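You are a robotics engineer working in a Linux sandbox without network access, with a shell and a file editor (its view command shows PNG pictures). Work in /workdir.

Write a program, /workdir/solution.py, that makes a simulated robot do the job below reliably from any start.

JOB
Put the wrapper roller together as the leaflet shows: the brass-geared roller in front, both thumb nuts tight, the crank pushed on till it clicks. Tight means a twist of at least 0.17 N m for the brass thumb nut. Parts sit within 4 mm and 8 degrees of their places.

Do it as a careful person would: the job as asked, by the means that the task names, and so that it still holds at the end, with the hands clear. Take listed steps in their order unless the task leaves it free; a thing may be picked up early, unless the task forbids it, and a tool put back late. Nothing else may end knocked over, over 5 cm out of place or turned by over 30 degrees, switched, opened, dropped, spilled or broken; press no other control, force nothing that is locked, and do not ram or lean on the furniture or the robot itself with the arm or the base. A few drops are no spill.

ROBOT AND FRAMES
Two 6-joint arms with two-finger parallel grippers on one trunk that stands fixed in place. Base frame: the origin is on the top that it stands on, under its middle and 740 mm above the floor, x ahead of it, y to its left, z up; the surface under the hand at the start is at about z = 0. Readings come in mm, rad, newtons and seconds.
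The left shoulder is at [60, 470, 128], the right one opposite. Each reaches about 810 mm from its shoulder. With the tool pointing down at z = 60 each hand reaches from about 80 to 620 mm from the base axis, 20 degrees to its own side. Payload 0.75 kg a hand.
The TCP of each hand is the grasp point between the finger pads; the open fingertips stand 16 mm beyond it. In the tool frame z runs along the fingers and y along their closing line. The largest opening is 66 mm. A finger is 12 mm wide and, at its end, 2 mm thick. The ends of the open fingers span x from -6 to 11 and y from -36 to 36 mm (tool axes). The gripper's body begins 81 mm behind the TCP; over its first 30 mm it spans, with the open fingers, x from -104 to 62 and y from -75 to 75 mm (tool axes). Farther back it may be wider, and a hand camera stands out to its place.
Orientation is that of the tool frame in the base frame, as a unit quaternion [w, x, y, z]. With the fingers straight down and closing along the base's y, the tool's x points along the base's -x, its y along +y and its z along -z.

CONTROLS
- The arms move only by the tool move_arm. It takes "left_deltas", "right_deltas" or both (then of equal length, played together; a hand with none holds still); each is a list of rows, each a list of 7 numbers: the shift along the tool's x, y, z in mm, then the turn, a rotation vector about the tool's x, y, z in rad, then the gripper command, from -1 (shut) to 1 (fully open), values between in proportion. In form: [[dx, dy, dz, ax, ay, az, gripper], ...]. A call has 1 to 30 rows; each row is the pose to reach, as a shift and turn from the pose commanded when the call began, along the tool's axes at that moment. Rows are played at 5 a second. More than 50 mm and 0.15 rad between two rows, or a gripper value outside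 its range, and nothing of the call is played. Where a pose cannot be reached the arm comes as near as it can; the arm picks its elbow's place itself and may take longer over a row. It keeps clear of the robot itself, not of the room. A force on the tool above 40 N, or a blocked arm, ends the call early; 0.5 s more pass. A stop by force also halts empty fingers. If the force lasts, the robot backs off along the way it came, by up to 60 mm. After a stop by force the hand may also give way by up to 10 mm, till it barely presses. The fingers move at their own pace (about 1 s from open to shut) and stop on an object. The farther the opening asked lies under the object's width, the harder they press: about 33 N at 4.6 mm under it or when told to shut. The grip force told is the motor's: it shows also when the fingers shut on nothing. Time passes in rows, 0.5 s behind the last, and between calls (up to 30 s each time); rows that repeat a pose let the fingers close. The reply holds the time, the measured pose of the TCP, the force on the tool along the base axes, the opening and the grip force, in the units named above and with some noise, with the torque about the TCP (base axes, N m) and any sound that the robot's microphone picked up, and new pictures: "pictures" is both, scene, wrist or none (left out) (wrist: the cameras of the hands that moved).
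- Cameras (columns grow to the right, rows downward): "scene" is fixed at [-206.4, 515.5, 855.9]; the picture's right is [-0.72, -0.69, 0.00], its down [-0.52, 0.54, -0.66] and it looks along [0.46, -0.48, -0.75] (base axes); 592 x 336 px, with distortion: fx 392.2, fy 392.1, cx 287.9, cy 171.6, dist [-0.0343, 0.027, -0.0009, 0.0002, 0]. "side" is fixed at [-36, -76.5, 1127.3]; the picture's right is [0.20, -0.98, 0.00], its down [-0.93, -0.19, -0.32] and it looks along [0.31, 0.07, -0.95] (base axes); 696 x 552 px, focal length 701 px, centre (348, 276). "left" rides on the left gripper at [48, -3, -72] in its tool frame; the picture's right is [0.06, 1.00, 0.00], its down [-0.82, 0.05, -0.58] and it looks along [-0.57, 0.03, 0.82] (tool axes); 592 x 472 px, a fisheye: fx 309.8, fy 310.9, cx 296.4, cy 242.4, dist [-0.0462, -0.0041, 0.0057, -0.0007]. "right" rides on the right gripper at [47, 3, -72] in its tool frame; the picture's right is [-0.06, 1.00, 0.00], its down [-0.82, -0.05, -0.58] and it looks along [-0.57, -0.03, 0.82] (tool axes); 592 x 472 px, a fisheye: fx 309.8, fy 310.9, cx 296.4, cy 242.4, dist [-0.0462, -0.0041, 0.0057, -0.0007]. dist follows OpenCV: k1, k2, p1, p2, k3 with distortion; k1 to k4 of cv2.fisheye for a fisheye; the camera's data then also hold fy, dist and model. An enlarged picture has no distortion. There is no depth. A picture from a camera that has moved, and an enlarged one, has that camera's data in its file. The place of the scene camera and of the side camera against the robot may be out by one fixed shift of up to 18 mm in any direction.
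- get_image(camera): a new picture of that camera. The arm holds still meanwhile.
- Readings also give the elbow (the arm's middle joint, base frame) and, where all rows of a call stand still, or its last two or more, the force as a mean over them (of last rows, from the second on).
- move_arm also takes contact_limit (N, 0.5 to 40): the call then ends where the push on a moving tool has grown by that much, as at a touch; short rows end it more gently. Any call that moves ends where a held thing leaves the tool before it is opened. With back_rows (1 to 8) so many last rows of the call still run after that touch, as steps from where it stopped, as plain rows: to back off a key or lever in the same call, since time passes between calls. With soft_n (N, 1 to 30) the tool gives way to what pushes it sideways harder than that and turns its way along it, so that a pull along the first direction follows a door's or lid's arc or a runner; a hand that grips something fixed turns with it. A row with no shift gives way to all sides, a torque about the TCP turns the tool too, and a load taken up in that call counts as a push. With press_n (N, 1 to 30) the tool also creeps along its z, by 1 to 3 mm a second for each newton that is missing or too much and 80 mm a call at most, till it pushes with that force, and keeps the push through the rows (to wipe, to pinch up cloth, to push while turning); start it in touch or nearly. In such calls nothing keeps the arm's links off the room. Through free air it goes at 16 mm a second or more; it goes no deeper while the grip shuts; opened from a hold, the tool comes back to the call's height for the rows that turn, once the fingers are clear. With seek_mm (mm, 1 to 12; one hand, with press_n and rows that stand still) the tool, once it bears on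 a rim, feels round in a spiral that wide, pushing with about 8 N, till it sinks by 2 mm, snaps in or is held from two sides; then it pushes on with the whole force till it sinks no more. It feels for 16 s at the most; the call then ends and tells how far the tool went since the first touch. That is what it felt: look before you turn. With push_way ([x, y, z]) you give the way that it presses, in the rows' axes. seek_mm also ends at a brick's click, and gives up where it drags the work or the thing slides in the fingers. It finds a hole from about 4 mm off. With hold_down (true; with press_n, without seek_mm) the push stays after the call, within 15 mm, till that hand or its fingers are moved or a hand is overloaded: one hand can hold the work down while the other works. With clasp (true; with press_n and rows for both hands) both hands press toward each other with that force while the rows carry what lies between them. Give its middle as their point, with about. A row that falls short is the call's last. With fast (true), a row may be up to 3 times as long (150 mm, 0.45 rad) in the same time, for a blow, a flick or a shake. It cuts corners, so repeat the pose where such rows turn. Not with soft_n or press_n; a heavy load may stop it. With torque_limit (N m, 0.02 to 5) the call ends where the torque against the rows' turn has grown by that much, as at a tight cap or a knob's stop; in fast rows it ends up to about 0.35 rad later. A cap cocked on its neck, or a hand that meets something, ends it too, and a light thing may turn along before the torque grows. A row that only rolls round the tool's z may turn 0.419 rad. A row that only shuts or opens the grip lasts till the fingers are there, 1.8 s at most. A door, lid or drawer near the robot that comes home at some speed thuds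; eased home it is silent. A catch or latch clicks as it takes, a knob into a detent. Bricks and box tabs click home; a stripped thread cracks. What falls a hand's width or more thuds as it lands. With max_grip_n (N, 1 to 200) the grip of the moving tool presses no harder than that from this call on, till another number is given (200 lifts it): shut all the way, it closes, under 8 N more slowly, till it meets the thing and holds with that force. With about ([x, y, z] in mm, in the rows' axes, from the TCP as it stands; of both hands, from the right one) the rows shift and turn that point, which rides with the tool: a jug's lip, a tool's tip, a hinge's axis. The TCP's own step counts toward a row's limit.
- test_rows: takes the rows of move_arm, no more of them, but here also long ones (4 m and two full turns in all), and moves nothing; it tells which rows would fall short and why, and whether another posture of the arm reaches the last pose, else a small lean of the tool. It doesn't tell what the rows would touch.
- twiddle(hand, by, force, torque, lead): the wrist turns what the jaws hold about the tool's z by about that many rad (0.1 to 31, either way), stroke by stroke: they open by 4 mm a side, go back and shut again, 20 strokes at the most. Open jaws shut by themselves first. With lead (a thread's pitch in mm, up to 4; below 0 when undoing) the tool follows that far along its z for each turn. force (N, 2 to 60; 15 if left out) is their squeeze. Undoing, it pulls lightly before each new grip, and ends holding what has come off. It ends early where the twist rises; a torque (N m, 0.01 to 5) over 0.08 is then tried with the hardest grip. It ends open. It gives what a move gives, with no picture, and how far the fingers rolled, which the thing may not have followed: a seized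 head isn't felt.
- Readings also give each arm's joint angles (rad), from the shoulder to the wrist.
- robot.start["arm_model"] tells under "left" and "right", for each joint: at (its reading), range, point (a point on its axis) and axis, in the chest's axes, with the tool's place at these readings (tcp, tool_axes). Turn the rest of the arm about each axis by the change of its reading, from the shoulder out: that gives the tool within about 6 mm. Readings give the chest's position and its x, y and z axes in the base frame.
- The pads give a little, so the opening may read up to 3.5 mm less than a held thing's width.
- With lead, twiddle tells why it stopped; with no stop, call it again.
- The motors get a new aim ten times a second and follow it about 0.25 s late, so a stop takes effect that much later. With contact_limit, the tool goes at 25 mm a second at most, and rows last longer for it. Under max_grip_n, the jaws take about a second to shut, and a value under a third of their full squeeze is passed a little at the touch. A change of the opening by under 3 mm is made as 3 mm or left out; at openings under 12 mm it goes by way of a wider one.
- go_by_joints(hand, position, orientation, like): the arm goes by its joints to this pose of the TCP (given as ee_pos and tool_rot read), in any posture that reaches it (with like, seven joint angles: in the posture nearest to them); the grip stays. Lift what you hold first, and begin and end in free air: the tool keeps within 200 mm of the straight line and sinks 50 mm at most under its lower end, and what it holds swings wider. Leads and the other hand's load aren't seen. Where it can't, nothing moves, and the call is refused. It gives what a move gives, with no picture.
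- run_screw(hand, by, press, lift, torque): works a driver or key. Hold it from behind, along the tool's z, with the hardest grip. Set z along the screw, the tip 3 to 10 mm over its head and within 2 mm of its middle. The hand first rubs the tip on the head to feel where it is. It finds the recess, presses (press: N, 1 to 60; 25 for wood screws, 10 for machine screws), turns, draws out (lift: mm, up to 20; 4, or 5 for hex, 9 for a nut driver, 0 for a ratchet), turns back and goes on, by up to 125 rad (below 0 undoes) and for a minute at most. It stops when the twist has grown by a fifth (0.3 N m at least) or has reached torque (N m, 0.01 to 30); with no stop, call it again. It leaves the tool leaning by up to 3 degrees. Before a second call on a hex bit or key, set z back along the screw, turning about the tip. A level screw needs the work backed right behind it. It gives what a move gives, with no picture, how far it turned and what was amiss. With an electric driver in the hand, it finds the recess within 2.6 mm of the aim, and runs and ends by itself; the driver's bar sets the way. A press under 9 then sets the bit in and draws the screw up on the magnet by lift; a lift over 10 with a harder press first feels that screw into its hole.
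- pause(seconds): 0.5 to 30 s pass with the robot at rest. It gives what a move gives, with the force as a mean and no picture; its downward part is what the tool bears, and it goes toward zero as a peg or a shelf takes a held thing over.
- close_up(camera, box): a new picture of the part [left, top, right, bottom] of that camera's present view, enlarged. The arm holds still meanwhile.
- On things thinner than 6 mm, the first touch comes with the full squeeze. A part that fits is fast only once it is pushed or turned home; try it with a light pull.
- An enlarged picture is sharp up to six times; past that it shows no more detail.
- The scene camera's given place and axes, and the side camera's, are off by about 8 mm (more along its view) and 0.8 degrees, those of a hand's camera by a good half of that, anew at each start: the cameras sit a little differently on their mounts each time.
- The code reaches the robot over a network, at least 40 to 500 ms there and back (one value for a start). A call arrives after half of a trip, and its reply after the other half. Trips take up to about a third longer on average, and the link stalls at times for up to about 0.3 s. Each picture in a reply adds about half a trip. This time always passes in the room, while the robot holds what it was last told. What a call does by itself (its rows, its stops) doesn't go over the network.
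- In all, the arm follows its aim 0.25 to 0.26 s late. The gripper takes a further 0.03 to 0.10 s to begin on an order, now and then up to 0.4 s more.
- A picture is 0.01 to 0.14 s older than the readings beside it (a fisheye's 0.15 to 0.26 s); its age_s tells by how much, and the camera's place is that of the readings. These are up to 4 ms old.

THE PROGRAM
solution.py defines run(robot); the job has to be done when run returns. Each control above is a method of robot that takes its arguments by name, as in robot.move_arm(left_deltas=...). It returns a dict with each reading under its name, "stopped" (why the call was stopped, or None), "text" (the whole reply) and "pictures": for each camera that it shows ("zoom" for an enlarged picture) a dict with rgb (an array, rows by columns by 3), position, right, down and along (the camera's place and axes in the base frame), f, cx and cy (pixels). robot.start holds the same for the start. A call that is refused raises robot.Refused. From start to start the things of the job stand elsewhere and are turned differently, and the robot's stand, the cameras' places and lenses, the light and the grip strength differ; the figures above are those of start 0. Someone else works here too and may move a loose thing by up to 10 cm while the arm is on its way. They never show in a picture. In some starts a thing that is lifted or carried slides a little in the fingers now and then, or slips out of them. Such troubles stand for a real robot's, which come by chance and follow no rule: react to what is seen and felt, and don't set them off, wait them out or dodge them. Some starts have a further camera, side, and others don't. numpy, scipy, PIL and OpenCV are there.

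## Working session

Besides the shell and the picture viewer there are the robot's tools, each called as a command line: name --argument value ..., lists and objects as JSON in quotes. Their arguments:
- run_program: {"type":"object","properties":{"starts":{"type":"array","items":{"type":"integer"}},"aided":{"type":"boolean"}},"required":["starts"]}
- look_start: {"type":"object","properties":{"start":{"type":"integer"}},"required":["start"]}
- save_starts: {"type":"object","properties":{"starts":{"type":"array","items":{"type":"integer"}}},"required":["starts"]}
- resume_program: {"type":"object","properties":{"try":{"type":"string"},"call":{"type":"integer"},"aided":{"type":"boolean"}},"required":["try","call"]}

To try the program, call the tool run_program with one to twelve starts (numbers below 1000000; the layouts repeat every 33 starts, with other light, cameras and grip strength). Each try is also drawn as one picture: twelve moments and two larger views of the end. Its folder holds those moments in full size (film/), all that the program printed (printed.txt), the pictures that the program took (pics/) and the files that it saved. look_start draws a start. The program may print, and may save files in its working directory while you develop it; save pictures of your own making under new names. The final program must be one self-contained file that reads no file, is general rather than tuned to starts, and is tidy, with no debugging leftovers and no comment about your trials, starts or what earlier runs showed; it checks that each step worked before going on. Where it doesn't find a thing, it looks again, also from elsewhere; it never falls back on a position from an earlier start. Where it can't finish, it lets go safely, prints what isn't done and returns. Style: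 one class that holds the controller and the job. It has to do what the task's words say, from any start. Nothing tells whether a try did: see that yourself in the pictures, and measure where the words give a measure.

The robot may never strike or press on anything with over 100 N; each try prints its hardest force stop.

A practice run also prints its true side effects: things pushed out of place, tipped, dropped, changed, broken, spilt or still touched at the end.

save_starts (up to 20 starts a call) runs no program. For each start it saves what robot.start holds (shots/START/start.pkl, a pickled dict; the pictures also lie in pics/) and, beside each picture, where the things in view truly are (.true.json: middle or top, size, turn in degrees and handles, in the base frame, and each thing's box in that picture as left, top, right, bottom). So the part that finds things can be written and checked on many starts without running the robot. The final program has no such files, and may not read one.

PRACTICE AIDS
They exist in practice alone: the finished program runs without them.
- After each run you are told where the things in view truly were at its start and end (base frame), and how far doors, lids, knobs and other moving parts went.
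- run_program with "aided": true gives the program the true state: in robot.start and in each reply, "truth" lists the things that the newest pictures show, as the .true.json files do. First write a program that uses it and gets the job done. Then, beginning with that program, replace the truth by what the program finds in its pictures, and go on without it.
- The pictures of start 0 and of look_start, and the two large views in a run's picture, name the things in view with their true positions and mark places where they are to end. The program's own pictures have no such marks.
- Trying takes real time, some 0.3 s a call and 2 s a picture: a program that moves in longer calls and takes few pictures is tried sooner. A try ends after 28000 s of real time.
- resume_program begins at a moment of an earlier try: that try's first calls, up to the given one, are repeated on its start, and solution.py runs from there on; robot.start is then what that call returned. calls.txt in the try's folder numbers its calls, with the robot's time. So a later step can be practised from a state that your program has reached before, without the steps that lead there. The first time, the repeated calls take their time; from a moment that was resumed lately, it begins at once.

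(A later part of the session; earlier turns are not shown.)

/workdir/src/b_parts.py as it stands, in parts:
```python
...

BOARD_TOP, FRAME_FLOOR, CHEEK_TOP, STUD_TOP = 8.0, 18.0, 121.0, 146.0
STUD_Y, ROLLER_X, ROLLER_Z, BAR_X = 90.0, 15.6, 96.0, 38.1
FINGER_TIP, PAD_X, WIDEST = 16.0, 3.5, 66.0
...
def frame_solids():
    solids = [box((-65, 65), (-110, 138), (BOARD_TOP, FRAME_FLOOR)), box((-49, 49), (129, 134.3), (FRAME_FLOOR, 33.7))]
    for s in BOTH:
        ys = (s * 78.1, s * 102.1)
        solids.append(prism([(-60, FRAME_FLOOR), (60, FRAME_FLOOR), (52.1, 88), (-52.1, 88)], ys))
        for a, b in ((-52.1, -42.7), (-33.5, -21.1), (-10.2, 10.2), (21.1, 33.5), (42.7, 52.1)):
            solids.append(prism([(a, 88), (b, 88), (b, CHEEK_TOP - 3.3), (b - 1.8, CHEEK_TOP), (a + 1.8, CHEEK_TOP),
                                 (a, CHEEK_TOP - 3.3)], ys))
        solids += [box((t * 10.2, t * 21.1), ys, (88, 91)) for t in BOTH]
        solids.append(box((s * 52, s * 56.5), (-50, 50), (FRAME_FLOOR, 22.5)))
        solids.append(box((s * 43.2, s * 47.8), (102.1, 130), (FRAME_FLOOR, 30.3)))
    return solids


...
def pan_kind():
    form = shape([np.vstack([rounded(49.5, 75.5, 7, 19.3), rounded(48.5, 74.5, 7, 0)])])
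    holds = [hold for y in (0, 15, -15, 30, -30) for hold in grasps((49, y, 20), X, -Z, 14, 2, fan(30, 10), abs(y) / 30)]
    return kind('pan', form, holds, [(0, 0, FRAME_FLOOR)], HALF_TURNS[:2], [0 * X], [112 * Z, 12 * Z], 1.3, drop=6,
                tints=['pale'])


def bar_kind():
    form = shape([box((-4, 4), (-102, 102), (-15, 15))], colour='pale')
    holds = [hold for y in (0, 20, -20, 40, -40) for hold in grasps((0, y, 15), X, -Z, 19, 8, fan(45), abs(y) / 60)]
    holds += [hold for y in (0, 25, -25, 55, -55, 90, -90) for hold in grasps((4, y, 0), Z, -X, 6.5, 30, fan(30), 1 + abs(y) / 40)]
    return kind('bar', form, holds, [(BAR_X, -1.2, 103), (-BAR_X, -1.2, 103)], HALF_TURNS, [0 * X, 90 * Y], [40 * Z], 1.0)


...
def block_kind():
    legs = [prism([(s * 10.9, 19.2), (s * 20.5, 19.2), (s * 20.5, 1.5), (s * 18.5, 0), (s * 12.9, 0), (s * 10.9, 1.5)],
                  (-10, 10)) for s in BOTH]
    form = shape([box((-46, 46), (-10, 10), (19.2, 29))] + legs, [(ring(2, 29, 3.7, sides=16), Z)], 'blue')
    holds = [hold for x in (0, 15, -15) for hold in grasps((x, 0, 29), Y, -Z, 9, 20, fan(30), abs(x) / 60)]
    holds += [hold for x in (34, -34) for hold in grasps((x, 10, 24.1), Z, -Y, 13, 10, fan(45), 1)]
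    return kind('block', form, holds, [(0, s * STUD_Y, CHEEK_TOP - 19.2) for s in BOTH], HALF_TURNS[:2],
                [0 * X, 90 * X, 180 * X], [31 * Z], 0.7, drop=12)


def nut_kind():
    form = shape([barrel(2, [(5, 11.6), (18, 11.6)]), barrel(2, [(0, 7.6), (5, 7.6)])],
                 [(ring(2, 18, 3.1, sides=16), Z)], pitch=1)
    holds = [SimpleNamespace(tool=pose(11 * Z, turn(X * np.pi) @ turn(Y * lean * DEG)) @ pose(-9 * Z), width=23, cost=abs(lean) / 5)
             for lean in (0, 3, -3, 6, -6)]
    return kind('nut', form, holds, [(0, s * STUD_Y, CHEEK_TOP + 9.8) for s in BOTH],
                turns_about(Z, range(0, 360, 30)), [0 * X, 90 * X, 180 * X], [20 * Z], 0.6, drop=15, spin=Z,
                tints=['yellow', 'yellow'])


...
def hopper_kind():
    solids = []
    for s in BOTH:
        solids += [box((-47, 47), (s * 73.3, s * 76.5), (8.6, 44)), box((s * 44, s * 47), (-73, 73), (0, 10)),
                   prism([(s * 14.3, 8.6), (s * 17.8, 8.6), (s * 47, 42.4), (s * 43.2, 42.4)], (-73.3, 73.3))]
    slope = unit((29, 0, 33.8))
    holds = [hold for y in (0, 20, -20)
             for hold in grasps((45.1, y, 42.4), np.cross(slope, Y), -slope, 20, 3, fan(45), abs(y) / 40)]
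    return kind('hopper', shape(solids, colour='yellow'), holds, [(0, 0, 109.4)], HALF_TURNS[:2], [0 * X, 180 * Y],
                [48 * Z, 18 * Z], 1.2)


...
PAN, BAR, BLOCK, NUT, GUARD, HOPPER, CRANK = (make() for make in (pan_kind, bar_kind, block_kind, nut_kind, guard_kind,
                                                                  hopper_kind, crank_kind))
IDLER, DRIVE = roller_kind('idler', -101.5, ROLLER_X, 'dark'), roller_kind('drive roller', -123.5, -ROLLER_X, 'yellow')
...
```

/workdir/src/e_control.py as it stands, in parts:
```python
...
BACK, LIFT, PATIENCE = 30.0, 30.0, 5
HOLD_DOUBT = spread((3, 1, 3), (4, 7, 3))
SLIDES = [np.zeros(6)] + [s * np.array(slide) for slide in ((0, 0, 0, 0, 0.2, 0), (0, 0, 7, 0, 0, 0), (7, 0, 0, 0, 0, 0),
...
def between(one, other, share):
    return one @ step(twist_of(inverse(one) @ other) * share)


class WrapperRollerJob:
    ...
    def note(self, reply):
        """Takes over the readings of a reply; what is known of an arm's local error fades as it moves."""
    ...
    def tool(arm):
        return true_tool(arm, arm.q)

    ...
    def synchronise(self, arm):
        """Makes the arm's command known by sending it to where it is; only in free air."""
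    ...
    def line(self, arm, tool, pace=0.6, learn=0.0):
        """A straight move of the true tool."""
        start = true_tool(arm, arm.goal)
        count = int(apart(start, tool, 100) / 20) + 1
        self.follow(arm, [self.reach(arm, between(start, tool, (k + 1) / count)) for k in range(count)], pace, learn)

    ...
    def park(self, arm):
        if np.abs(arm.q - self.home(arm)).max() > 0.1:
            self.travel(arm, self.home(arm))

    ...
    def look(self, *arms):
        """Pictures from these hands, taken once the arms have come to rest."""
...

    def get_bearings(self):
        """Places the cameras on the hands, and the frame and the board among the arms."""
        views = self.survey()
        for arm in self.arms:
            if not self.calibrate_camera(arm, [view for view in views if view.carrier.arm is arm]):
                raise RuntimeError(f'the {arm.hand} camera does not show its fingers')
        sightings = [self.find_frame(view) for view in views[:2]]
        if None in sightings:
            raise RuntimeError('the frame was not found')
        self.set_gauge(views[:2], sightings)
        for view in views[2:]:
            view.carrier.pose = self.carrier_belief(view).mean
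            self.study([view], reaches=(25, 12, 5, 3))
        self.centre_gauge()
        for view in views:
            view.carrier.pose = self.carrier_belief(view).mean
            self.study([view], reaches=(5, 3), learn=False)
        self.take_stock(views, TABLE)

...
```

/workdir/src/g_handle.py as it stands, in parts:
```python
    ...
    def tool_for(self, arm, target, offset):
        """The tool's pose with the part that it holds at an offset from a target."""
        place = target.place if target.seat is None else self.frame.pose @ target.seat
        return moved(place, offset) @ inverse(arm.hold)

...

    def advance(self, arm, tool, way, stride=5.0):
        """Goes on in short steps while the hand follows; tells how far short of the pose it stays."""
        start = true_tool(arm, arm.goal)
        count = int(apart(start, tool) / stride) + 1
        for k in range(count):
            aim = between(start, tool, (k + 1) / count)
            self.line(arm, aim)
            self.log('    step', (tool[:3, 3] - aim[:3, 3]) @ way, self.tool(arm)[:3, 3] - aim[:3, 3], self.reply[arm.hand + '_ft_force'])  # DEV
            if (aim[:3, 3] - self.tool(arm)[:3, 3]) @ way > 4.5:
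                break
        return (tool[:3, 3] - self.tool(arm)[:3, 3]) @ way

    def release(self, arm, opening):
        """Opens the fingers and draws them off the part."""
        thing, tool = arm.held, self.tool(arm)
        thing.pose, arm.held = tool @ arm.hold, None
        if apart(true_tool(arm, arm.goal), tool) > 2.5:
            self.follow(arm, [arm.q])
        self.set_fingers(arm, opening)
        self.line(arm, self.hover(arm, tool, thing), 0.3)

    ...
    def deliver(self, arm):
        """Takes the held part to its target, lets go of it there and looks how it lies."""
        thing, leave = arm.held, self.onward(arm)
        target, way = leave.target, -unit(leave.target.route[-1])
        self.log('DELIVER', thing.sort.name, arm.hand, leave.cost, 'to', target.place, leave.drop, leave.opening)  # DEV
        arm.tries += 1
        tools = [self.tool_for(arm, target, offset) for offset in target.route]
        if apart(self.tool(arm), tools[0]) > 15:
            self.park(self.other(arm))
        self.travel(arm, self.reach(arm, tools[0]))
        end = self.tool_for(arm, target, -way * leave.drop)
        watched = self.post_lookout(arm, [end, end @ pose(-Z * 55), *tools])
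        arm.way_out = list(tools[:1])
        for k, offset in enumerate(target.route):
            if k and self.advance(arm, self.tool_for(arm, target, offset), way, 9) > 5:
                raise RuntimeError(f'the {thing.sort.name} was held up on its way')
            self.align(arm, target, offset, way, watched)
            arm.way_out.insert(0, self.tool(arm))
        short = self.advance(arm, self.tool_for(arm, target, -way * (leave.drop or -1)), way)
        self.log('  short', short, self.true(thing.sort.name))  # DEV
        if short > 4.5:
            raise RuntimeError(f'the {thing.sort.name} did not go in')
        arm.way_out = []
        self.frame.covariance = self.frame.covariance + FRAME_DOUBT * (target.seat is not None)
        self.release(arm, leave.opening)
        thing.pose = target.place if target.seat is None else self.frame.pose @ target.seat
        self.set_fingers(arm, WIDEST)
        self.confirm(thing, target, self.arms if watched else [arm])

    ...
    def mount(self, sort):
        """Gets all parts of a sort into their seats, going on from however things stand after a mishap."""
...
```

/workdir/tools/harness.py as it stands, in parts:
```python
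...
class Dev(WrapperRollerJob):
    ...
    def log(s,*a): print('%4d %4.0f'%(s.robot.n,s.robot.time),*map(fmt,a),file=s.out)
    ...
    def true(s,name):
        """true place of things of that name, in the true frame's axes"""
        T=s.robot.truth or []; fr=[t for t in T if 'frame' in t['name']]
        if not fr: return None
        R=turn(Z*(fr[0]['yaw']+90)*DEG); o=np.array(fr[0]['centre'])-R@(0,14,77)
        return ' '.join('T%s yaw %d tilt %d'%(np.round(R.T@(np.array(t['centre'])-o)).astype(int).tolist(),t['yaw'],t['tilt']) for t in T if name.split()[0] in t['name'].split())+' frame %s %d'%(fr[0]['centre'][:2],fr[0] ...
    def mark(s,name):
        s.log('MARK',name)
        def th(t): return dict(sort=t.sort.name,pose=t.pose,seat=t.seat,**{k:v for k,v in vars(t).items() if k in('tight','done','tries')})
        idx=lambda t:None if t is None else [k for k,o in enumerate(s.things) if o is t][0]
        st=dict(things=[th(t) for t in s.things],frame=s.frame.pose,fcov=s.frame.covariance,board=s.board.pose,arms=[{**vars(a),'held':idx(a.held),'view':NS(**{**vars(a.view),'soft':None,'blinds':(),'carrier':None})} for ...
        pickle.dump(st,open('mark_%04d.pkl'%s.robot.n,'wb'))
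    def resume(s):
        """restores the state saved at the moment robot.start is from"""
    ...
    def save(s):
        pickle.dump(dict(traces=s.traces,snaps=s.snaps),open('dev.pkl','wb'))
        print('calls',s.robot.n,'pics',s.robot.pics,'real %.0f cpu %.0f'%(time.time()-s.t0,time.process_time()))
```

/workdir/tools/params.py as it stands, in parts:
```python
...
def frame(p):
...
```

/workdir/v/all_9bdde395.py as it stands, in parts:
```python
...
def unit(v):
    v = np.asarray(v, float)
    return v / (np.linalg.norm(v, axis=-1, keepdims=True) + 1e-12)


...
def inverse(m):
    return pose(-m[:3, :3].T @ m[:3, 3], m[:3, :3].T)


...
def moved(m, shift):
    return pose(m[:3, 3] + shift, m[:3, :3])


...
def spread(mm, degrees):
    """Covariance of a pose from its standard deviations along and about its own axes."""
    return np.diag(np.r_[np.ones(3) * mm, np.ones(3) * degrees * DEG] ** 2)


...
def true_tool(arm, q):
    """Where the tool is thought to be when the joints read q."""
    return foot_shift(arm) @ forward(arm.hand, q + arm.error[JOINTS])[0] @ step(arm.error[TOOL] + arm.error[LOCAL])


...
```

View /workdir/runs/023_start12/film.png

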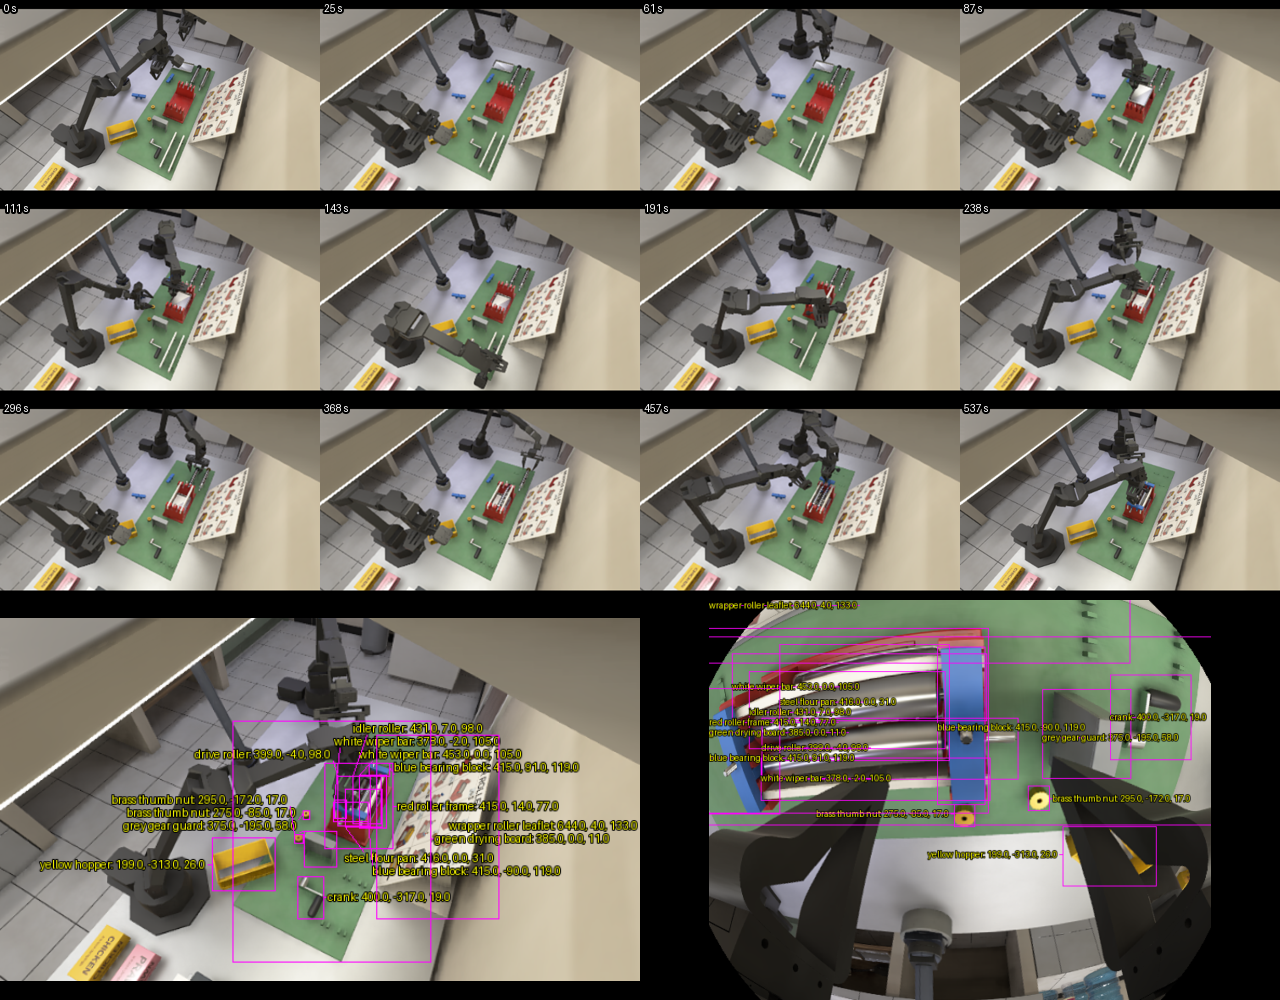

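```bash
cd /workdir; W=170 tools/lg 023_start12 126 171 | grep -v -e "at grasp"; SC=1.3 COLS=2 python3 tools/show.py 023_start12 135 136
```

```text
 126  203 DELIVER bar right 0.50 to [380.5 0.5 103.0 0.0 0.0 179.8] 0 22
 129  216   lookout 61 1.79
 133  221   study r132 [0.7 -0.7 -1.4 0.2 -0.1 -0.2] l133 [-0.4 0.1 0.6 0.3 0.1 -0.1] f:0.82/215 b:0.94/167
 133  221   study r132 [0.6 -1.2 -1.1 0.0 -0.1 -0.2] l133 [-0.5 -0.2 0.4 0.3 0.1 -0.2] f:0.84/212 b:0.94/167 bar:0.87/241
 133  221   hold [-1.6 -0.2 3.3 2.2 -0.4 0.7] 7.00 at [-38.2 -1.1 137.9 3.5 1.0 179.4] T[38, 0, 105] yaw -90 tilt 0 T[-38, -2, 139] yaw 89 tilt 0 frame [415.0, 14.0] -90
 135  224   align 5.35 0.49
 138  225   study r137 [-0.2 -0.4 -0.1 -0.1 -0.1 -0.1] l138 [0.1 0.2 0.1 -0.0 0.0 -0.0] f:0.83/218 b:0.94/166
 138  225   study r137 [-0.3 -0.5 -0.0 -0.1 -0.1 -0.1] l138 [0.1 0.1 0.1 -0.0 0.0 -0.0] f:0.83/219 b:0.94/166 bar:0.88/243
 138  225   hold [1.0 -0.0 -1.6 0.3 0.5 0.1] 7.00 at [-38.4 -0.4 144.6 0.0 0.9 -179.9] T[38, 0, 105] yaw -90 tilt 0 T[-37, -2, 144] yaw 90 tilt 3 frame [415.0, 14.0] -90
 139  227   align 1.73 0.87
 140  228     step 36.44 [-0.84 -0.36 4.90] [-2.30 -3.10 -0.20]
 140  228   short 41.34 T[38, 0, 105] yaw -90 tilt 0 T[-38, -3, 142] yaw 90 tilt 3 frame [415.0, 14.0] -90
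 140  228 TROUBLE the bar did not go in
 142  231 DELIVER bar right 0.50 to [379.6 0.3 103.0 0.0 0.0 179.9] 0 22
 143  232   lookout 61 1.79
 147  234   study r146 [0.5 -0.2 -0.1 0.0 -0.0 -0.1] l147 [-0.0 -0.3 0.1 0.0 0.0 0.0] f:0.81/206 b:0.94/165
 147  234   study r146 [0.5 -0.2 0.0 0.0 -0.0 -0.1] l147 [-0.0 -0.3 0.1 0.0 0.0 0.0] f:0.81/207 b:0.94/165 bar:0.84/243
 147  234   hold [-0.4 0.0 1.0 -0.1 -0.7 -0.1] 7.00 at [-37.3 -2.0 142.0 0.5 -1.4 -179.9] T[38, 0, 105] yaw -90 tilt 0 T[-37, -3, 143] yaw 90 tilt 3 frame [415.0, 14.0] -
 148  236   align 1.44 0.23
 149  237     step 36.42 [0.49 -0.10 0.61] [2.60 4.80 1.90]
 150  238     step 31.87 [-0.42 0.02 0.12] [5.10 4.80 1.70]
 151  239     step 27.31 [-0.59 -0.09 3.33] [2.20 3.50 2.50]
 152  240     step 22.76 [-0.67 0.48 4.19] [1.70 3.70 2.20]
 153  240     step 18.21 [-0.53 0.71 5.42] [1.40 2.90 2.60]
 153  240   short 23.63 T[38, 0, 105] yaw -90 tilt 0 T[-38, -1, 126] yaw 90 tilt 3 frame [415.0, 14.0] -90
 153  240 TROUBLE the bar did not go in
 155  243 DELIVER bar right 0.50 to [379.5 0.6 103.0 0.0 0.0 179.9] 0 22
 156  244   lookout 61 1.79
 160  246   study r159 [-0.0 -0.4 -0.3 -0.1 -0.1 -0.1] l160 [-0.1 -0.0 -0.1 -0.0 -0.0 0.0] f:0.86/216 b:0.94/166
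 160  246   study r159 [-0.0 -0.5 -0.2 -0.1 -0.1 -0.1] l160 [-0.0 -0.1 -0.1 -0.0 -0.0 0.0] f:0.87/216 b:0.92/166 bar:0.84/242
 160  246   hold [-0.0 -0.0 -0.2 0.0 -0.0 0.1] 7.00 at [-38.1 -1.6 143.5 -0.0 0.1 179.8] T[38, 0, 105] yaw -90 tilt 0 T[-37, -3, 144] yaw 90 tilt 2 frame [415.0, 14.0] -9
 162  250   align 0.66 0.99
 163  251     step 36.43 [0.63 -0.56 1.22] [5.60 5.90 1.90]
 164  252     step 31.87 [0.45 -0.68 2.14] [4.00 7.60 2.70]
 165  252     step 27.32 [-0.65 -0.16 1.88] [4.10 6.50 2.50]
 166  253     step 22.77 [-0.82 0.00 2.46] [4.40 6.90 2.40]
 167  254     step 18.21 [-0.90 -0.35 2.99] [3.80 5.70 2.40]
 168  255     step 13.66 [-0.84 0.37 2.03] [0.70 1.70 2.10]
 169  256     step 9.11 [-0.62 -0.06 2.00] [0.40 1.30 2.20]
 170  257     step 4.55 [-0.81 0.00 2.38] [-2.30 -1.70 1.10]
 171  258     step -0.00 [-0.53 0.31 3.84] [0.30 2.90 4.60]
 171  258   short 3.84 T[38, 0, 105] yaw -90 tilt 0 T[-38, -2, 106] yaw 90 tilt 2 frame [415.0, 14.0] -90Traceback (most recent call last):
  File "/workdir/tools/show.py", line 16, in <module>
    s=[x for x in S if x['n']==n][-1]; v,th,scr=snapview(d,s)
      ~~~~~~~~~~~~~~~~~~~~~~~~~~~^^^^
IndexError: list index out of range
```

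```bash
cd /workdir; SC=1.6 COLS=2 python3 tools/show.py 023_start12 137 138
```

```text
(no output)
```

View /workdir/v/m.png

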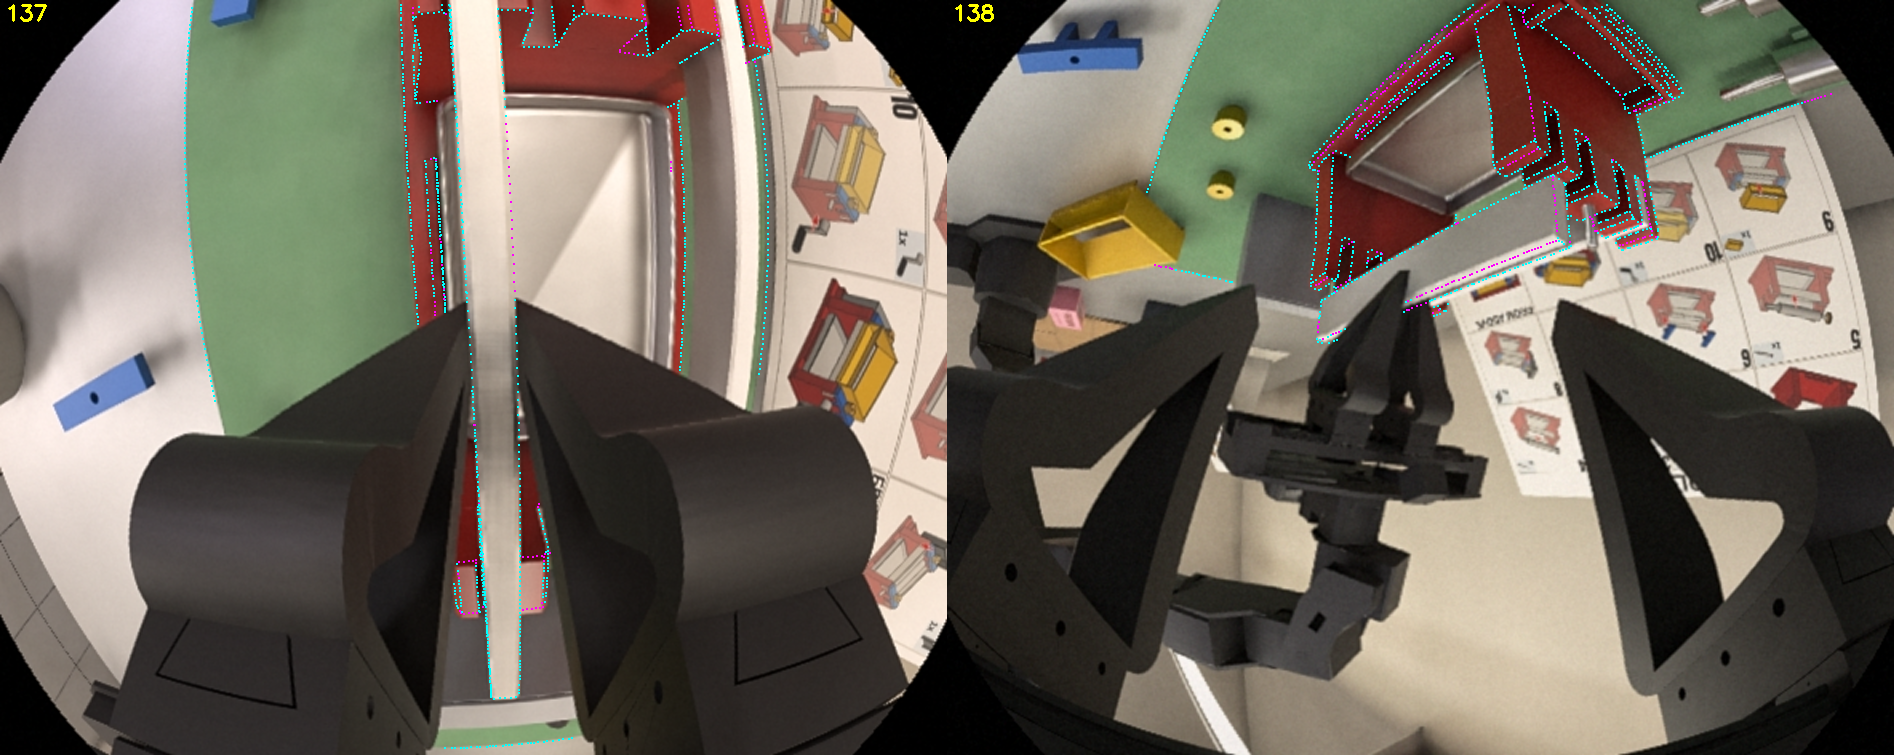

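```bash
cd /workdir; python3 - <<'E'
p='src/b_parts.py'; s=open(p).read()
s=s.replace("BOARD_TOP, FRAME_FLOOR, CHEEK_TOP, STUD_TOP = 8.0, 18.0, 121.0, 146.0","BOARD_TOP, FRAME_FLOOR, CHEEK_TOP, STUD_TOP = 8.0, 20.0, 123.0, 146.0")
s=s.replace("90.0, 15.6, 96.0, 38.1","90.0, 15.6, 98.0, 38.1")
s=s.replace("(-110, 138), (BOARD_TOP, FRAME_FLOOR)), box((-49, 49), (129, 134.3), (FRAME_FLOOR, 33.7))]","(-110, 138), (10, FRAME_FLOOR)), box((-49, 49), (129, 134.3), (FRAME_FLOOR, 35.7))]")
s=s.replace("(52.1, 88), (-52.1, 88)","(52.1, 90), (-52.1, 90)").replace("[(a, 88), (b, 88),","[(a, 90), (b, 90),").replace("ys, (88, 91))","ys, (90, 93))")
s=s.replace("(FRAME_FLOOR, 22.5)","(FRAME_FLOOR, 24.5)").replace("(FRAME_FLOOR, 30.3)","(FRAME_FLOOR, 32.3)")
s=s.replace("[(BAR_X, -1.2, 103), (-BAR_X, -1.2, 103)]","[(BAR_X, -1.2, 105), (-BAR_X, -1.2, 105)]")
s=s.replace("CHEEK_TOP - 19.2) for","CHEEK_TOP - 18.6) for").replace("CHEEK_TOP + 9.8) for","CHEEK_TOP + 10.2) for").replace("[(0, 0, 109.4)]","[(0, 0, 111.4)]")
s=s.replace("[(0, 0, FRAME_FLOOR)], HALF","[(0, 0, FRAME_FLOOR + 0.7)], HALF")
open(p,'w').write(s)
p='src/e_control.py'; s=open(p).read()
s=s.replace("HOLD_DOUBT = spread((3, 1, 3), (4, 7, 3))","HOLD_DOUBT = spread((3, 1, 3), (1.2, 6, 1.5))")
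open(p,'w').write(s)
p='src/g_handle.py'; s=open(p).read()
old=s[s.index("    def advance(self"):s.index("    def release(self")]
new='''    def advance(self, arm, tool, stride=5.0, lag=7.5):
        """Goes on in short steps till the hand is at a pose or stays behind by lag; tells how far short of it that is."""
        start = true_tool(arm, arm.goal)
        length, gone = np.linalg.norm(tool[:3, 3] - start[:3, 3]), 0.0
        way = unit(tool[:3, 3] - start[:3, 3])
        while True:
            short = (tool[:3, 3] - self.tool(arm)[:3, 3]) @ way
            if short < 1 or short - (length - gone) > lag:
                return short
            gone += np.clip(short - 0.5, 1.5, stride)
            self.line(arm, moved(between(start, tool, min(gone / length, 1)), way * max(gone - length, 0)))
            self.log('    step', length - gone, self.tool(arm)[:3, 3] - true_tool(arm, arm.goal)[:3, 3], self.reply[arm.hand + '_ft_force'])  # DEV

'''
s=s.replace(old,new)
s=s.replace("self.advance(arm, self.tool_for(arm, target, offset), way, 9) > 5","self.advance(arm, self.tool_for(arm, target, offset), 8) > 4")
s=s.replace("(leave.drop or -1)), way)","(leave.drop or -1)))")
s=s.replace("""        if short > 4.5:
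""","""        if thing.sort is NUT and target.seat is not None:
            self.nut_test(arm)
        if short > 4:
""")
open(p,'w').write(s)
E
cat > solution.py <<'E'
import sys; sys.path.insert(0,'/workdir/tools')
from harness import *
class D(Dev):
    def nut_test(s,arm):
        s.mark('nut on')
        for by in (6.3,6.3,12.6,31,31,31):
            r=s.note(s.robot.twiddle(hand=arm.hand,by=by,force=15,torque=0.25,lead=1.0))
            s.log('TW',inverse(s.frame.pose)@s.tool(arm),arm.gap,r['text'][:400].replace('\n',' | ') if 0 else [l for l in r['text'].split('\n') if not l.startswith(('left_','right_','chest'))],r['stopped'])
            s.look(*s.arms); s.log(s.true('nut'))
        raise Exception('end')
def run(robot):
    j=D(robot)
    try:
        if not j.resume():
            for arm in j.arms: j.synchronise(arm)
            for arm in j.arms: j.park(arm)
            j.get_bearings(); j.mark('bearings')
        for sort in (PAN,BAR,IDLER,DRIVE,BLOCK,NUT): j.mount(sort)
    except Exception: j.log(traceback.format_exc()[-900:])
    finally: j.save()
E
```

```text
(no output)
```

run_program --starts '[3,12]' --aided true

```text
start 3: the program ran to its end; ended at 746 s after 442 calls; force stops 0; side effects: none; picture: runs/024_start3/film.png
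truly, at the start (base frame, mm): steel flour pan middle [274.0, 395.0, 18.0], turned 43.0 degrees; white wiper bar middle [536.0, -331.0, 23.0], turned 114.0 degrees; drive roller middle [490.0, 281.0, 25.0], turned 0.0 degrees; blue bearing block middle [262.0, 213.0, 23.0], turned 5.0 degrees; white wiper bar middle [470.0, -290.0, 23.0], turned -90.0 degrees; idler roller middle [420.0, 292.0, 25.0], turned 0.0 degrees; blue bearing block middle [159.0, 18.0, 15.0], turned 86.0 degrees; yellow hopper middle [205.0, -322.0, 26.0], turned -117.0 degrees; grey gear guard middle [375.0, -195.0, 58.0], turned -90.0 degrees; brass thumb nut middle [282.0, -74.0, 17.0], turned -77.0 degrees; brass thumb nut middle [263.0, -189.0, 17.0], turned -112.0 degrees; crank middle [400.0, -317.0, 19.0], turned 0.0 degrees; red roller frame middle [415.0, 14.0, 77.0], turned -90.0 degrees; green drying board middle [385.0, 0.0, 11.0], turned -90.0 degrees; wrapper roller leaflet middle [637.0, 0.0, 133.0], turned -90.0 degrees
truly, at the end (base frame, mm): steel flour pan middle [414.0, 1.0, 31.0], turned 90.0 degrees; white wiper bar middle [453.0, 1.0, 105.0], turned 90.0 degrees; drive roller middle [399.0, -5.0, 98.0], turned 0.0 degrees; blue bearing block middle [416.0, 91.0, 119.0], turned 90.0 degrees; white wiper bar middle [378.0, 0.0, 105.0], turned 90.0 degrees; idler roller middle [431.0, 5.0, 98.0], turned -180.0 degrees; blue bearing block middle [415.0, -90.0, 119.0], turned 90.0 degrees; yellow hopper middle [205.0, -322.0, 26.0], turned -117.0 degrees; grey gear guard middle [375.0, -195.0, 58.0], turned -90.0 degrees; brass thumb nut middle [282.0, -74.0, 17.0], turned -77.0 degrees; brass thumb nut middle [415.0, -90.0, 148.0], turned -29.0 degrees; crank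 middle [400.0, -317.0, 19.0], turned 0.0 degrees; red roller frame middle [415.0, 14.0, 77.0], turned -90.0 degrees; green drying board middle [385.0, 0.0, 11.0], turned -90.0 degrees; wrapper roller leaflet middle [637.0, 0.0, 133.0], turned -90.0 degrees
calls 442 pics 81 real 752 cpu 43

start 12: the program ran to its end; ended at 190 s after 102 calls; force stops 0; side effects: roll pan is still touched; picture: runs/024_start12/film.png
truly, at the start (base frame, mm): steel flour pan middle [307.0, 354.0, 18.0], turned -176.0 degrees; white wiper bar middle [515.0, -290.0, 23.0], turned -90.0 degrees; drive roller middle [490.0, 281.0, 25.0], turned 0.0 degrees; blue bearing block middle [151.0, -46.0, 15.0], turned -75.0 degrees; white wiper bar middle [470.0, -290.0, 23.0], turned -90.0 degrees; idler roller middle [420.0, 292.0, 25.0], turned 0.0 degrees; blue bearing block middle [274.0, 184.0, 23.0], turned 175.0 degrees; yellow hopper middle [199.0, -313.0, 26.0], turned 47.0 degrees; grey gear guard middle [375.0, -195.0, 58.0], turned -90.0 degrees; brass thumb nut middle [275.0, -85.0, 17.0], turned -90.0 degrees; brass thumb nut middle [295.0, -172.0, 17.0], turned 2.0 degrees; crank middle [400.0, -317.0, 19.0], turned 0.0 degrees; red roller frame middle [415.0, 14.0, 77.0], turned -90.0 degrees; green drying board middle [385.0, 0.0, 11.0], turned -90.0 degrees; wrapper roller leaflet middle [644.0, 4.0, 133.0], turned -90.0 degrees
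truly, at the end (base frame, mm): steel flour pan middle [415.0, -2.0, 70.0], turned 90.0 degrees; white wiper bar middle [515.0, -290.0, 23.0], turned -90.0 degrees; drive roller middle [490.0, 281.0, 25.0], turned 0.0 degrees; blue bearing block middle [151.0, -46.0, 15.0], turned -75.0 degrees; white wiper bar middle [470.0, -290.0, 23.0], turned -90.0 degrees; idler roller middle [420.0, 292.0, 25.0], turned 0.0 degrees; blue bearing block middle [274.0, 184.0, 23.0], turned 175.0 degrees; yellow hopper middle [199.0, -313.0, 26.0], turned 47.0 degrees; grey gear guard middle [375.0, -195.0, 58.0], turned -90.0 degrees; brass thumb nut middle [275.0, -85.0, 17.0], turned -90.0 degrees; brass thumb nut middle [295.0, -172.0, 17.0], turned 2.0 degrees; crank middle [400.0, -317.0, 19.0], turned 0.0 degrees; red roller frame middle [415.0, 14.0, 77.0], turned -90.0 degrees; green drying board middle [385.0, 0.0, 11.0], turned -90.0 degrees; wrapper roller leaflet middle [644.0, 4.0, 133.0], turned -90.0 degrees
calls 102 pics 20 real 201 cpu 38
```

```bash
cd /workdir; W=150 tools/lg 024_start12 36| grep -v -e study | head -60;  W=170 tools/lg 024_start3 | grep -e TROUBLE -e "left at" | cut -c1-150; W=600 tools/lg 024_start3 400 | tail -32 | grep -v study
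```

```text
  36   63   at grasp [-0.6 1.0 0.5 -0.3 0.2 0.1]
  37   65   shut [-1.2 0.6 1.9 -0.0 -0.2 0.0] 2.30
  38   66 DELIVER pan left 0.71 to [418.0 2.2 20.7 0.0 0.0 -0.0] 3 16
  42   84   lookout 43 1.83
  47   95   hold [-0.0 0.5 3.0 -1.4 0.9 0.3] 2.30 at [1.4 -1.3 131.2 -1.3 1.7 -0.1] T[1, -2, 132] yaw 90 tilt 1 frame [415.0, 14.0] -90
  50  100   align 10.77 1.12
  53  101   hold [-0.5 -0.1 -0.2 -0.4 0.0 0.0] 2.30 at [-0.3 -0.9 141.1 -0.0 0.5 0.1] T[-1, -2, 141] yaw 90 tilt 1 frame [415.0, 14.0] -90
  54  103   align 1.37 0.43
  55  104     step 92.01 [0.04 0.60 1.04] [5.70 -8.00 -0.80]
  56  104     step 84.01 [0.05 0.58 1.99] [9.00 -11.80 -0.20]
  57  105     step 76.01 [-0.11 0.96 0.90] [9.40 -12.20 0.80]
  58  106     step 68.01 [0.15 0.58 0.25] [5.30 -8.00 0.40]
  59  107     step 60.01 [0.34 0.23 0.29] [4.70 -5.90 0.10]
  60  108     step 52.01 [-0.88 0.46 -1.80] [2.70 -2.20 1.30]
  61  109     step 44.01 [-0.34 0.27 2.60] [0.40 -1.50 1.30]
  62  110     step 36.01 [0.07 0.17 2.03] [1.10 0.40 2.30]
  63  110     step 28.01 [0.23 0.08 2.94] [-0.10 -1.60 1.80]
  64  111     step 20.01 [0.03 0.69 2.22] [0.60 0.20 1.80]
  65  112     step 12.01 [0.08 0.76 2.08] [0.30 -0.40 1.70]
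  66  113     step 4.01 [0.37 0.43 2.02] [0.70 -0.10 2.00]
  67  114     step -1.54 [0.55 0.07 1.48] [0.10 -1.40 1.30]
  70  115   hold [-2.4 0.4 1.7 2.2 -0.1 -0.2] 2.30 at [-2.0 -0.5 42.5 0.0 -2.6 -0.6] T[-1, -1, 42] yaw 90 tilt 2 frame [415.0, 14.0] -90
  74  121   align 3.62 0.42
  75  122     step 4.05 [0.63 0.17 0.11] [0.90 -0.30 2.00]
  76  123     step 0.37 [0.89 -0.29 1.04] [-0.50 0.20 1.70]
  77  124     step -1.13 [0.79 0.13 0.41] [1.20 -0.90 1.20]
  77  124   short -0.71 T[1, 0, 32] yaw 90 tilt 1 frame [415.0, 14.0] -90
  83  129   left at pan 0.87 [2.9 1.3 17.7 0.5 -6.2 0.5] T[1, 0, 31] yaw 90 tilt 0 frame [415.0, 14.0] -90
  83  129 TROUBLE the pan is not in its seat
  83  129 PLAN pan [420.3 3.7 17.7 0.5 -6.2 0.3] left 3.32 open 26 to [177.4 102.9 0.0 0.0 0.0 180.0] 0 16
  88  146   seen [-4.7 0.8 -0.9 0.2 2.2 -2.5]
  88  146 TROUBLE a pose is out of reach of the left arm
  88  146 PLAN pan [415.7 4.5 16.3 0.8 -4.1 -2.1] left 6.38 open 26 to [282.3 52.9 8.0 0.0 0.0 180.0] 0 16
  92  161   seen [9.5 7.9 -5.5 -0.9 -0.7 2.3]
  92  161 PLAN pan [425.9 12.1 11.6 -0.1 -4.8 0.2] right 7.03 open 18 to [282.3 52.9 8.0 0.0 0.0 -0.0] 0 16
  96  177   seen [-3.1 -0.3 -0.7 -0.2 -1.3 -0.2]
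  99  181   at grasp [-1.3 -2.2 -5.5 0.2 -0.3 -0.2]
 100  183   shut [-4.2 1.5 -4.5 0.0 -0.3 0.4] 3.10
 101  184 DELIVER pan right 1.49 to [177.4 102.9 0.0 0.0 0.0 -0.0] 0 16
 101  184 TROUBLE no free way for the right arm
 102  190 DELIVER pan right 1.49 to [177.4 102.9 0.0 0.0 0.0 -0.0] 0 16
 102  190 TROUBLE no free way for the right arm
 102  190 TROUBLE a pose is out of reach of the right arm
 102  190 TROUBLE a pose is out of reach of the right arm
 102  190 Traceback (most recent call last):
  File "solution.py", line 18, in run
    for sort in (PAN,BAR,IDLER,DRIVE,BLOCK,NUT): j.mount(sort)
                                                 ~~~~~~~^^^^^^
  File "/workdir/v/all_55004f31.py", line 1582, in mount
    self.recover()
    ~~~~~~~~~~~~^^
  File "/workdir/v/all_55004f31.py", line 1570, in recover
    self.line(arm, tool, 0.3)
    ~~~~~~~~~^^^^^^^^^^^^^^^^
  File "/workdir/v/all_55004f31.py", line 973, in line
    self.follow(arm, [self.reach(arm, between(start, tool, (k + 1) / count)) for k in range(count)], pace, learn)
                      ~~~~~~~~~~^^^^^^^^^^^^^^^^^^^^^^^^^^^^^^^^^^^^^^^^^^^^
  File "/workdir/v/all_55004f31.py", line 966, in reach
    raise RuntimeError(f'a pose is out of reach of the {arm.hand} arm')
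RuntimeError: a pose is out of reach of the right arm
  80  114   left at pan 0.89 [-1.7 -0.5 22.4 -2.0 -1.0 -179.9] T[-1, 1, 31] yaw 90 tilt 0 frame [415.0, 14.0] -90
 120  183   left at bar 0.94 [-37.9 -0.2 105.2 1.0 0.0 179.9] T[121, -331, 23] yaw 114 tilt 0 T[-37, 0, 105] yaw 90 tilt 0 frame [415.0, 14.0] -90
 172  260   left at bar 0.94 [37.8 0.7 105.2 -0.1 -0.6 0.1] T[38, 1, 105] yaw 90 tilt 0 T[-37, 0, 105] yaw 90 tilt 0 frame [415.0, 14.0] -90
 207  316   left at idler 0.84 [16.4 -1.3 97.7 0.2 -31.5 0.1] T[16, 5, 98] yaw -180 tilt 90 frame [415.0, 14.0] -90
 239  368   left at drive roller 0.83 [-16.7 -0.5 98.5 -0.3 23.3 -0.3] T[-16, -5, 98] yaw 0 tilt 90 frame [415.0, 14.0] -90
 268  422 TROUBLE the block did not go in
 284  456 TROUBLE the block did not go in
 320  511   left at block 0.95 [-0.3 90.1 104.3 -0.1 -1.3 -180.0] T[0, 91, 119] yaw 90 tilt 0 T[-256, 18, 15] yaw 86 tilt 0 frame [415.0, 14.0] -90
 326  527 TROUBLE the block is not where it was
 387  622   left at block 0.95 [-0.1 -90.2 104.6 -0.5 0.1 -0.1] T[0, 91, 119] yaw 90 tilt 0 T[0, -90, 119] yaw 90 tilt 0 frame [415.0, 14.0] -90
 414  670     step 16.00 [-0.46 0.09 -0.10] [11.80 11.00 3.10]
 415  670     step 11.00 [-0.29 0.43 0.74] [11.50 10.80 3.80]
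 416  671     step 6.00 [0.44 -0.23 2.42] [10.40 9.90 3.20]
 417  672     step 1.00 [-0.06 -0.39 5.97] [9.10 8.30 6.20]
 418  673     step -4.00 [-0.26 -0.40 10.91] [4.40 3.90 13.50]
 418  673   short 6.90 T[-133, -74, 17] yaw -77 tilt 0 T[0, -90, 148] yaw 68 tilt 0 frame [415.0, 14.0] -90
 419  722 TW [1.8 -93.0 191.1 160.9 80.1 0.1] 65.60 [time_s: 722.3 stopped: the force on the tool changed by as much as was asked; the commanded pose is now the measured one fingers rolled: 1.78 strokes: 4] the force on the tool changed by as much as was asked; the commanded pose is now the measured one
 422  723 T[-133, -74, 17] yaw -77 tilt 0 T[0, -90, 148] yaw -29 tilt 0 frame [415.0, 14.0] -90
 423  729 TW [1.8 -93.6 190.5 161.0 79.9 0.3] 0.00 [time_s: 728.9 fingers rolled: 0.0 strokes: 0 stopped: the jaws are shut, and hold nothing] the jaws are shut, and hold nothing
 426  730 T[-133, -74, 17] yaw -77 tilt 0 T[0, -90, 148] yaw -29 tilt 0 frame [415.0, 14.0] -90
 427  733 TW [1.9 -93.6 191.0 161.0 79.9 0.4] 0.00 [time_s: 732.7 fingers rolled: 0.0 strokes: 0 stopped: the jaws are shut, and hold nothing] the jaws are shut, and hold nothing
 430  734 T[-133, -74, 17] yaw -77 tilt 0 T[0, -90, 148] yaw -29 tilt 0 frame [415.0, 14.0] -90
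 431  736 TW [1.9 -93.4 191.8 161.0 79.9 0.6] 0.00 [time_s: 736.4 fingers rolled: 0.0 strokes: 0 stopped: the jaws are shut, and hold nothing] the jaws are shut, and hold nothing
 434  738 T[-133, -74, 17] yaw -77 tilt 0 T[0, -90, 148] yaw -29 tilt 0 frame [415.0, 14.0] -90
 435  740 TW [1.8 -93.5 192.3 161.0 79.9 0.6] 0.00 [time_s: 740.2 fingers rolled: 0.0 strokes: 0 stopped: the jaws are shut, and hold nothing] the jaws are shut, and hold nothing
 438  741 T[-133, -74, 17] yaw -77 tilt 0 T[0, -90, 148] yaw -29 tilt 0 frame [415.0, 14.0] -90
 439  744 TW [1.8 -93.5 192.9 161.0 79.9 0.7] 0.00 [time_s: 744.0 fingers rolled: 0.0 strokes: 0 stopped: the jaws are shut, and hold nothing] the jaws are shut, and hold nothing
 442  745 T[-133, -74, 17] yaw -77 tilt 0 T[0, -90, 148] yaw -29 tilt 0 frame [415.0, 14.0] -90
 442  745 Traceback (most recent call last):
  File "solution.py", line 18, in run
    for sort in (PAN,BAR,IDLER,DRIVE,BLOCK,NUT): j.mount(sort)
                                                 ~~~~~~~^^^^^^
  File "/workdir/v/all_55004f31.py", line 1586, in mount
    self.deliver(arm)
    ~~~~~~~~~~~~^^^^^
  File "/workdir/v/all_55004f31.py", line 1533, in deliver
    self.nut_test(arm)
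    ~~~~~~~~~~~~~^^^^^
  File "solution.py", line 10, in nut_test
    raise Exception('end')
Exception: end
```

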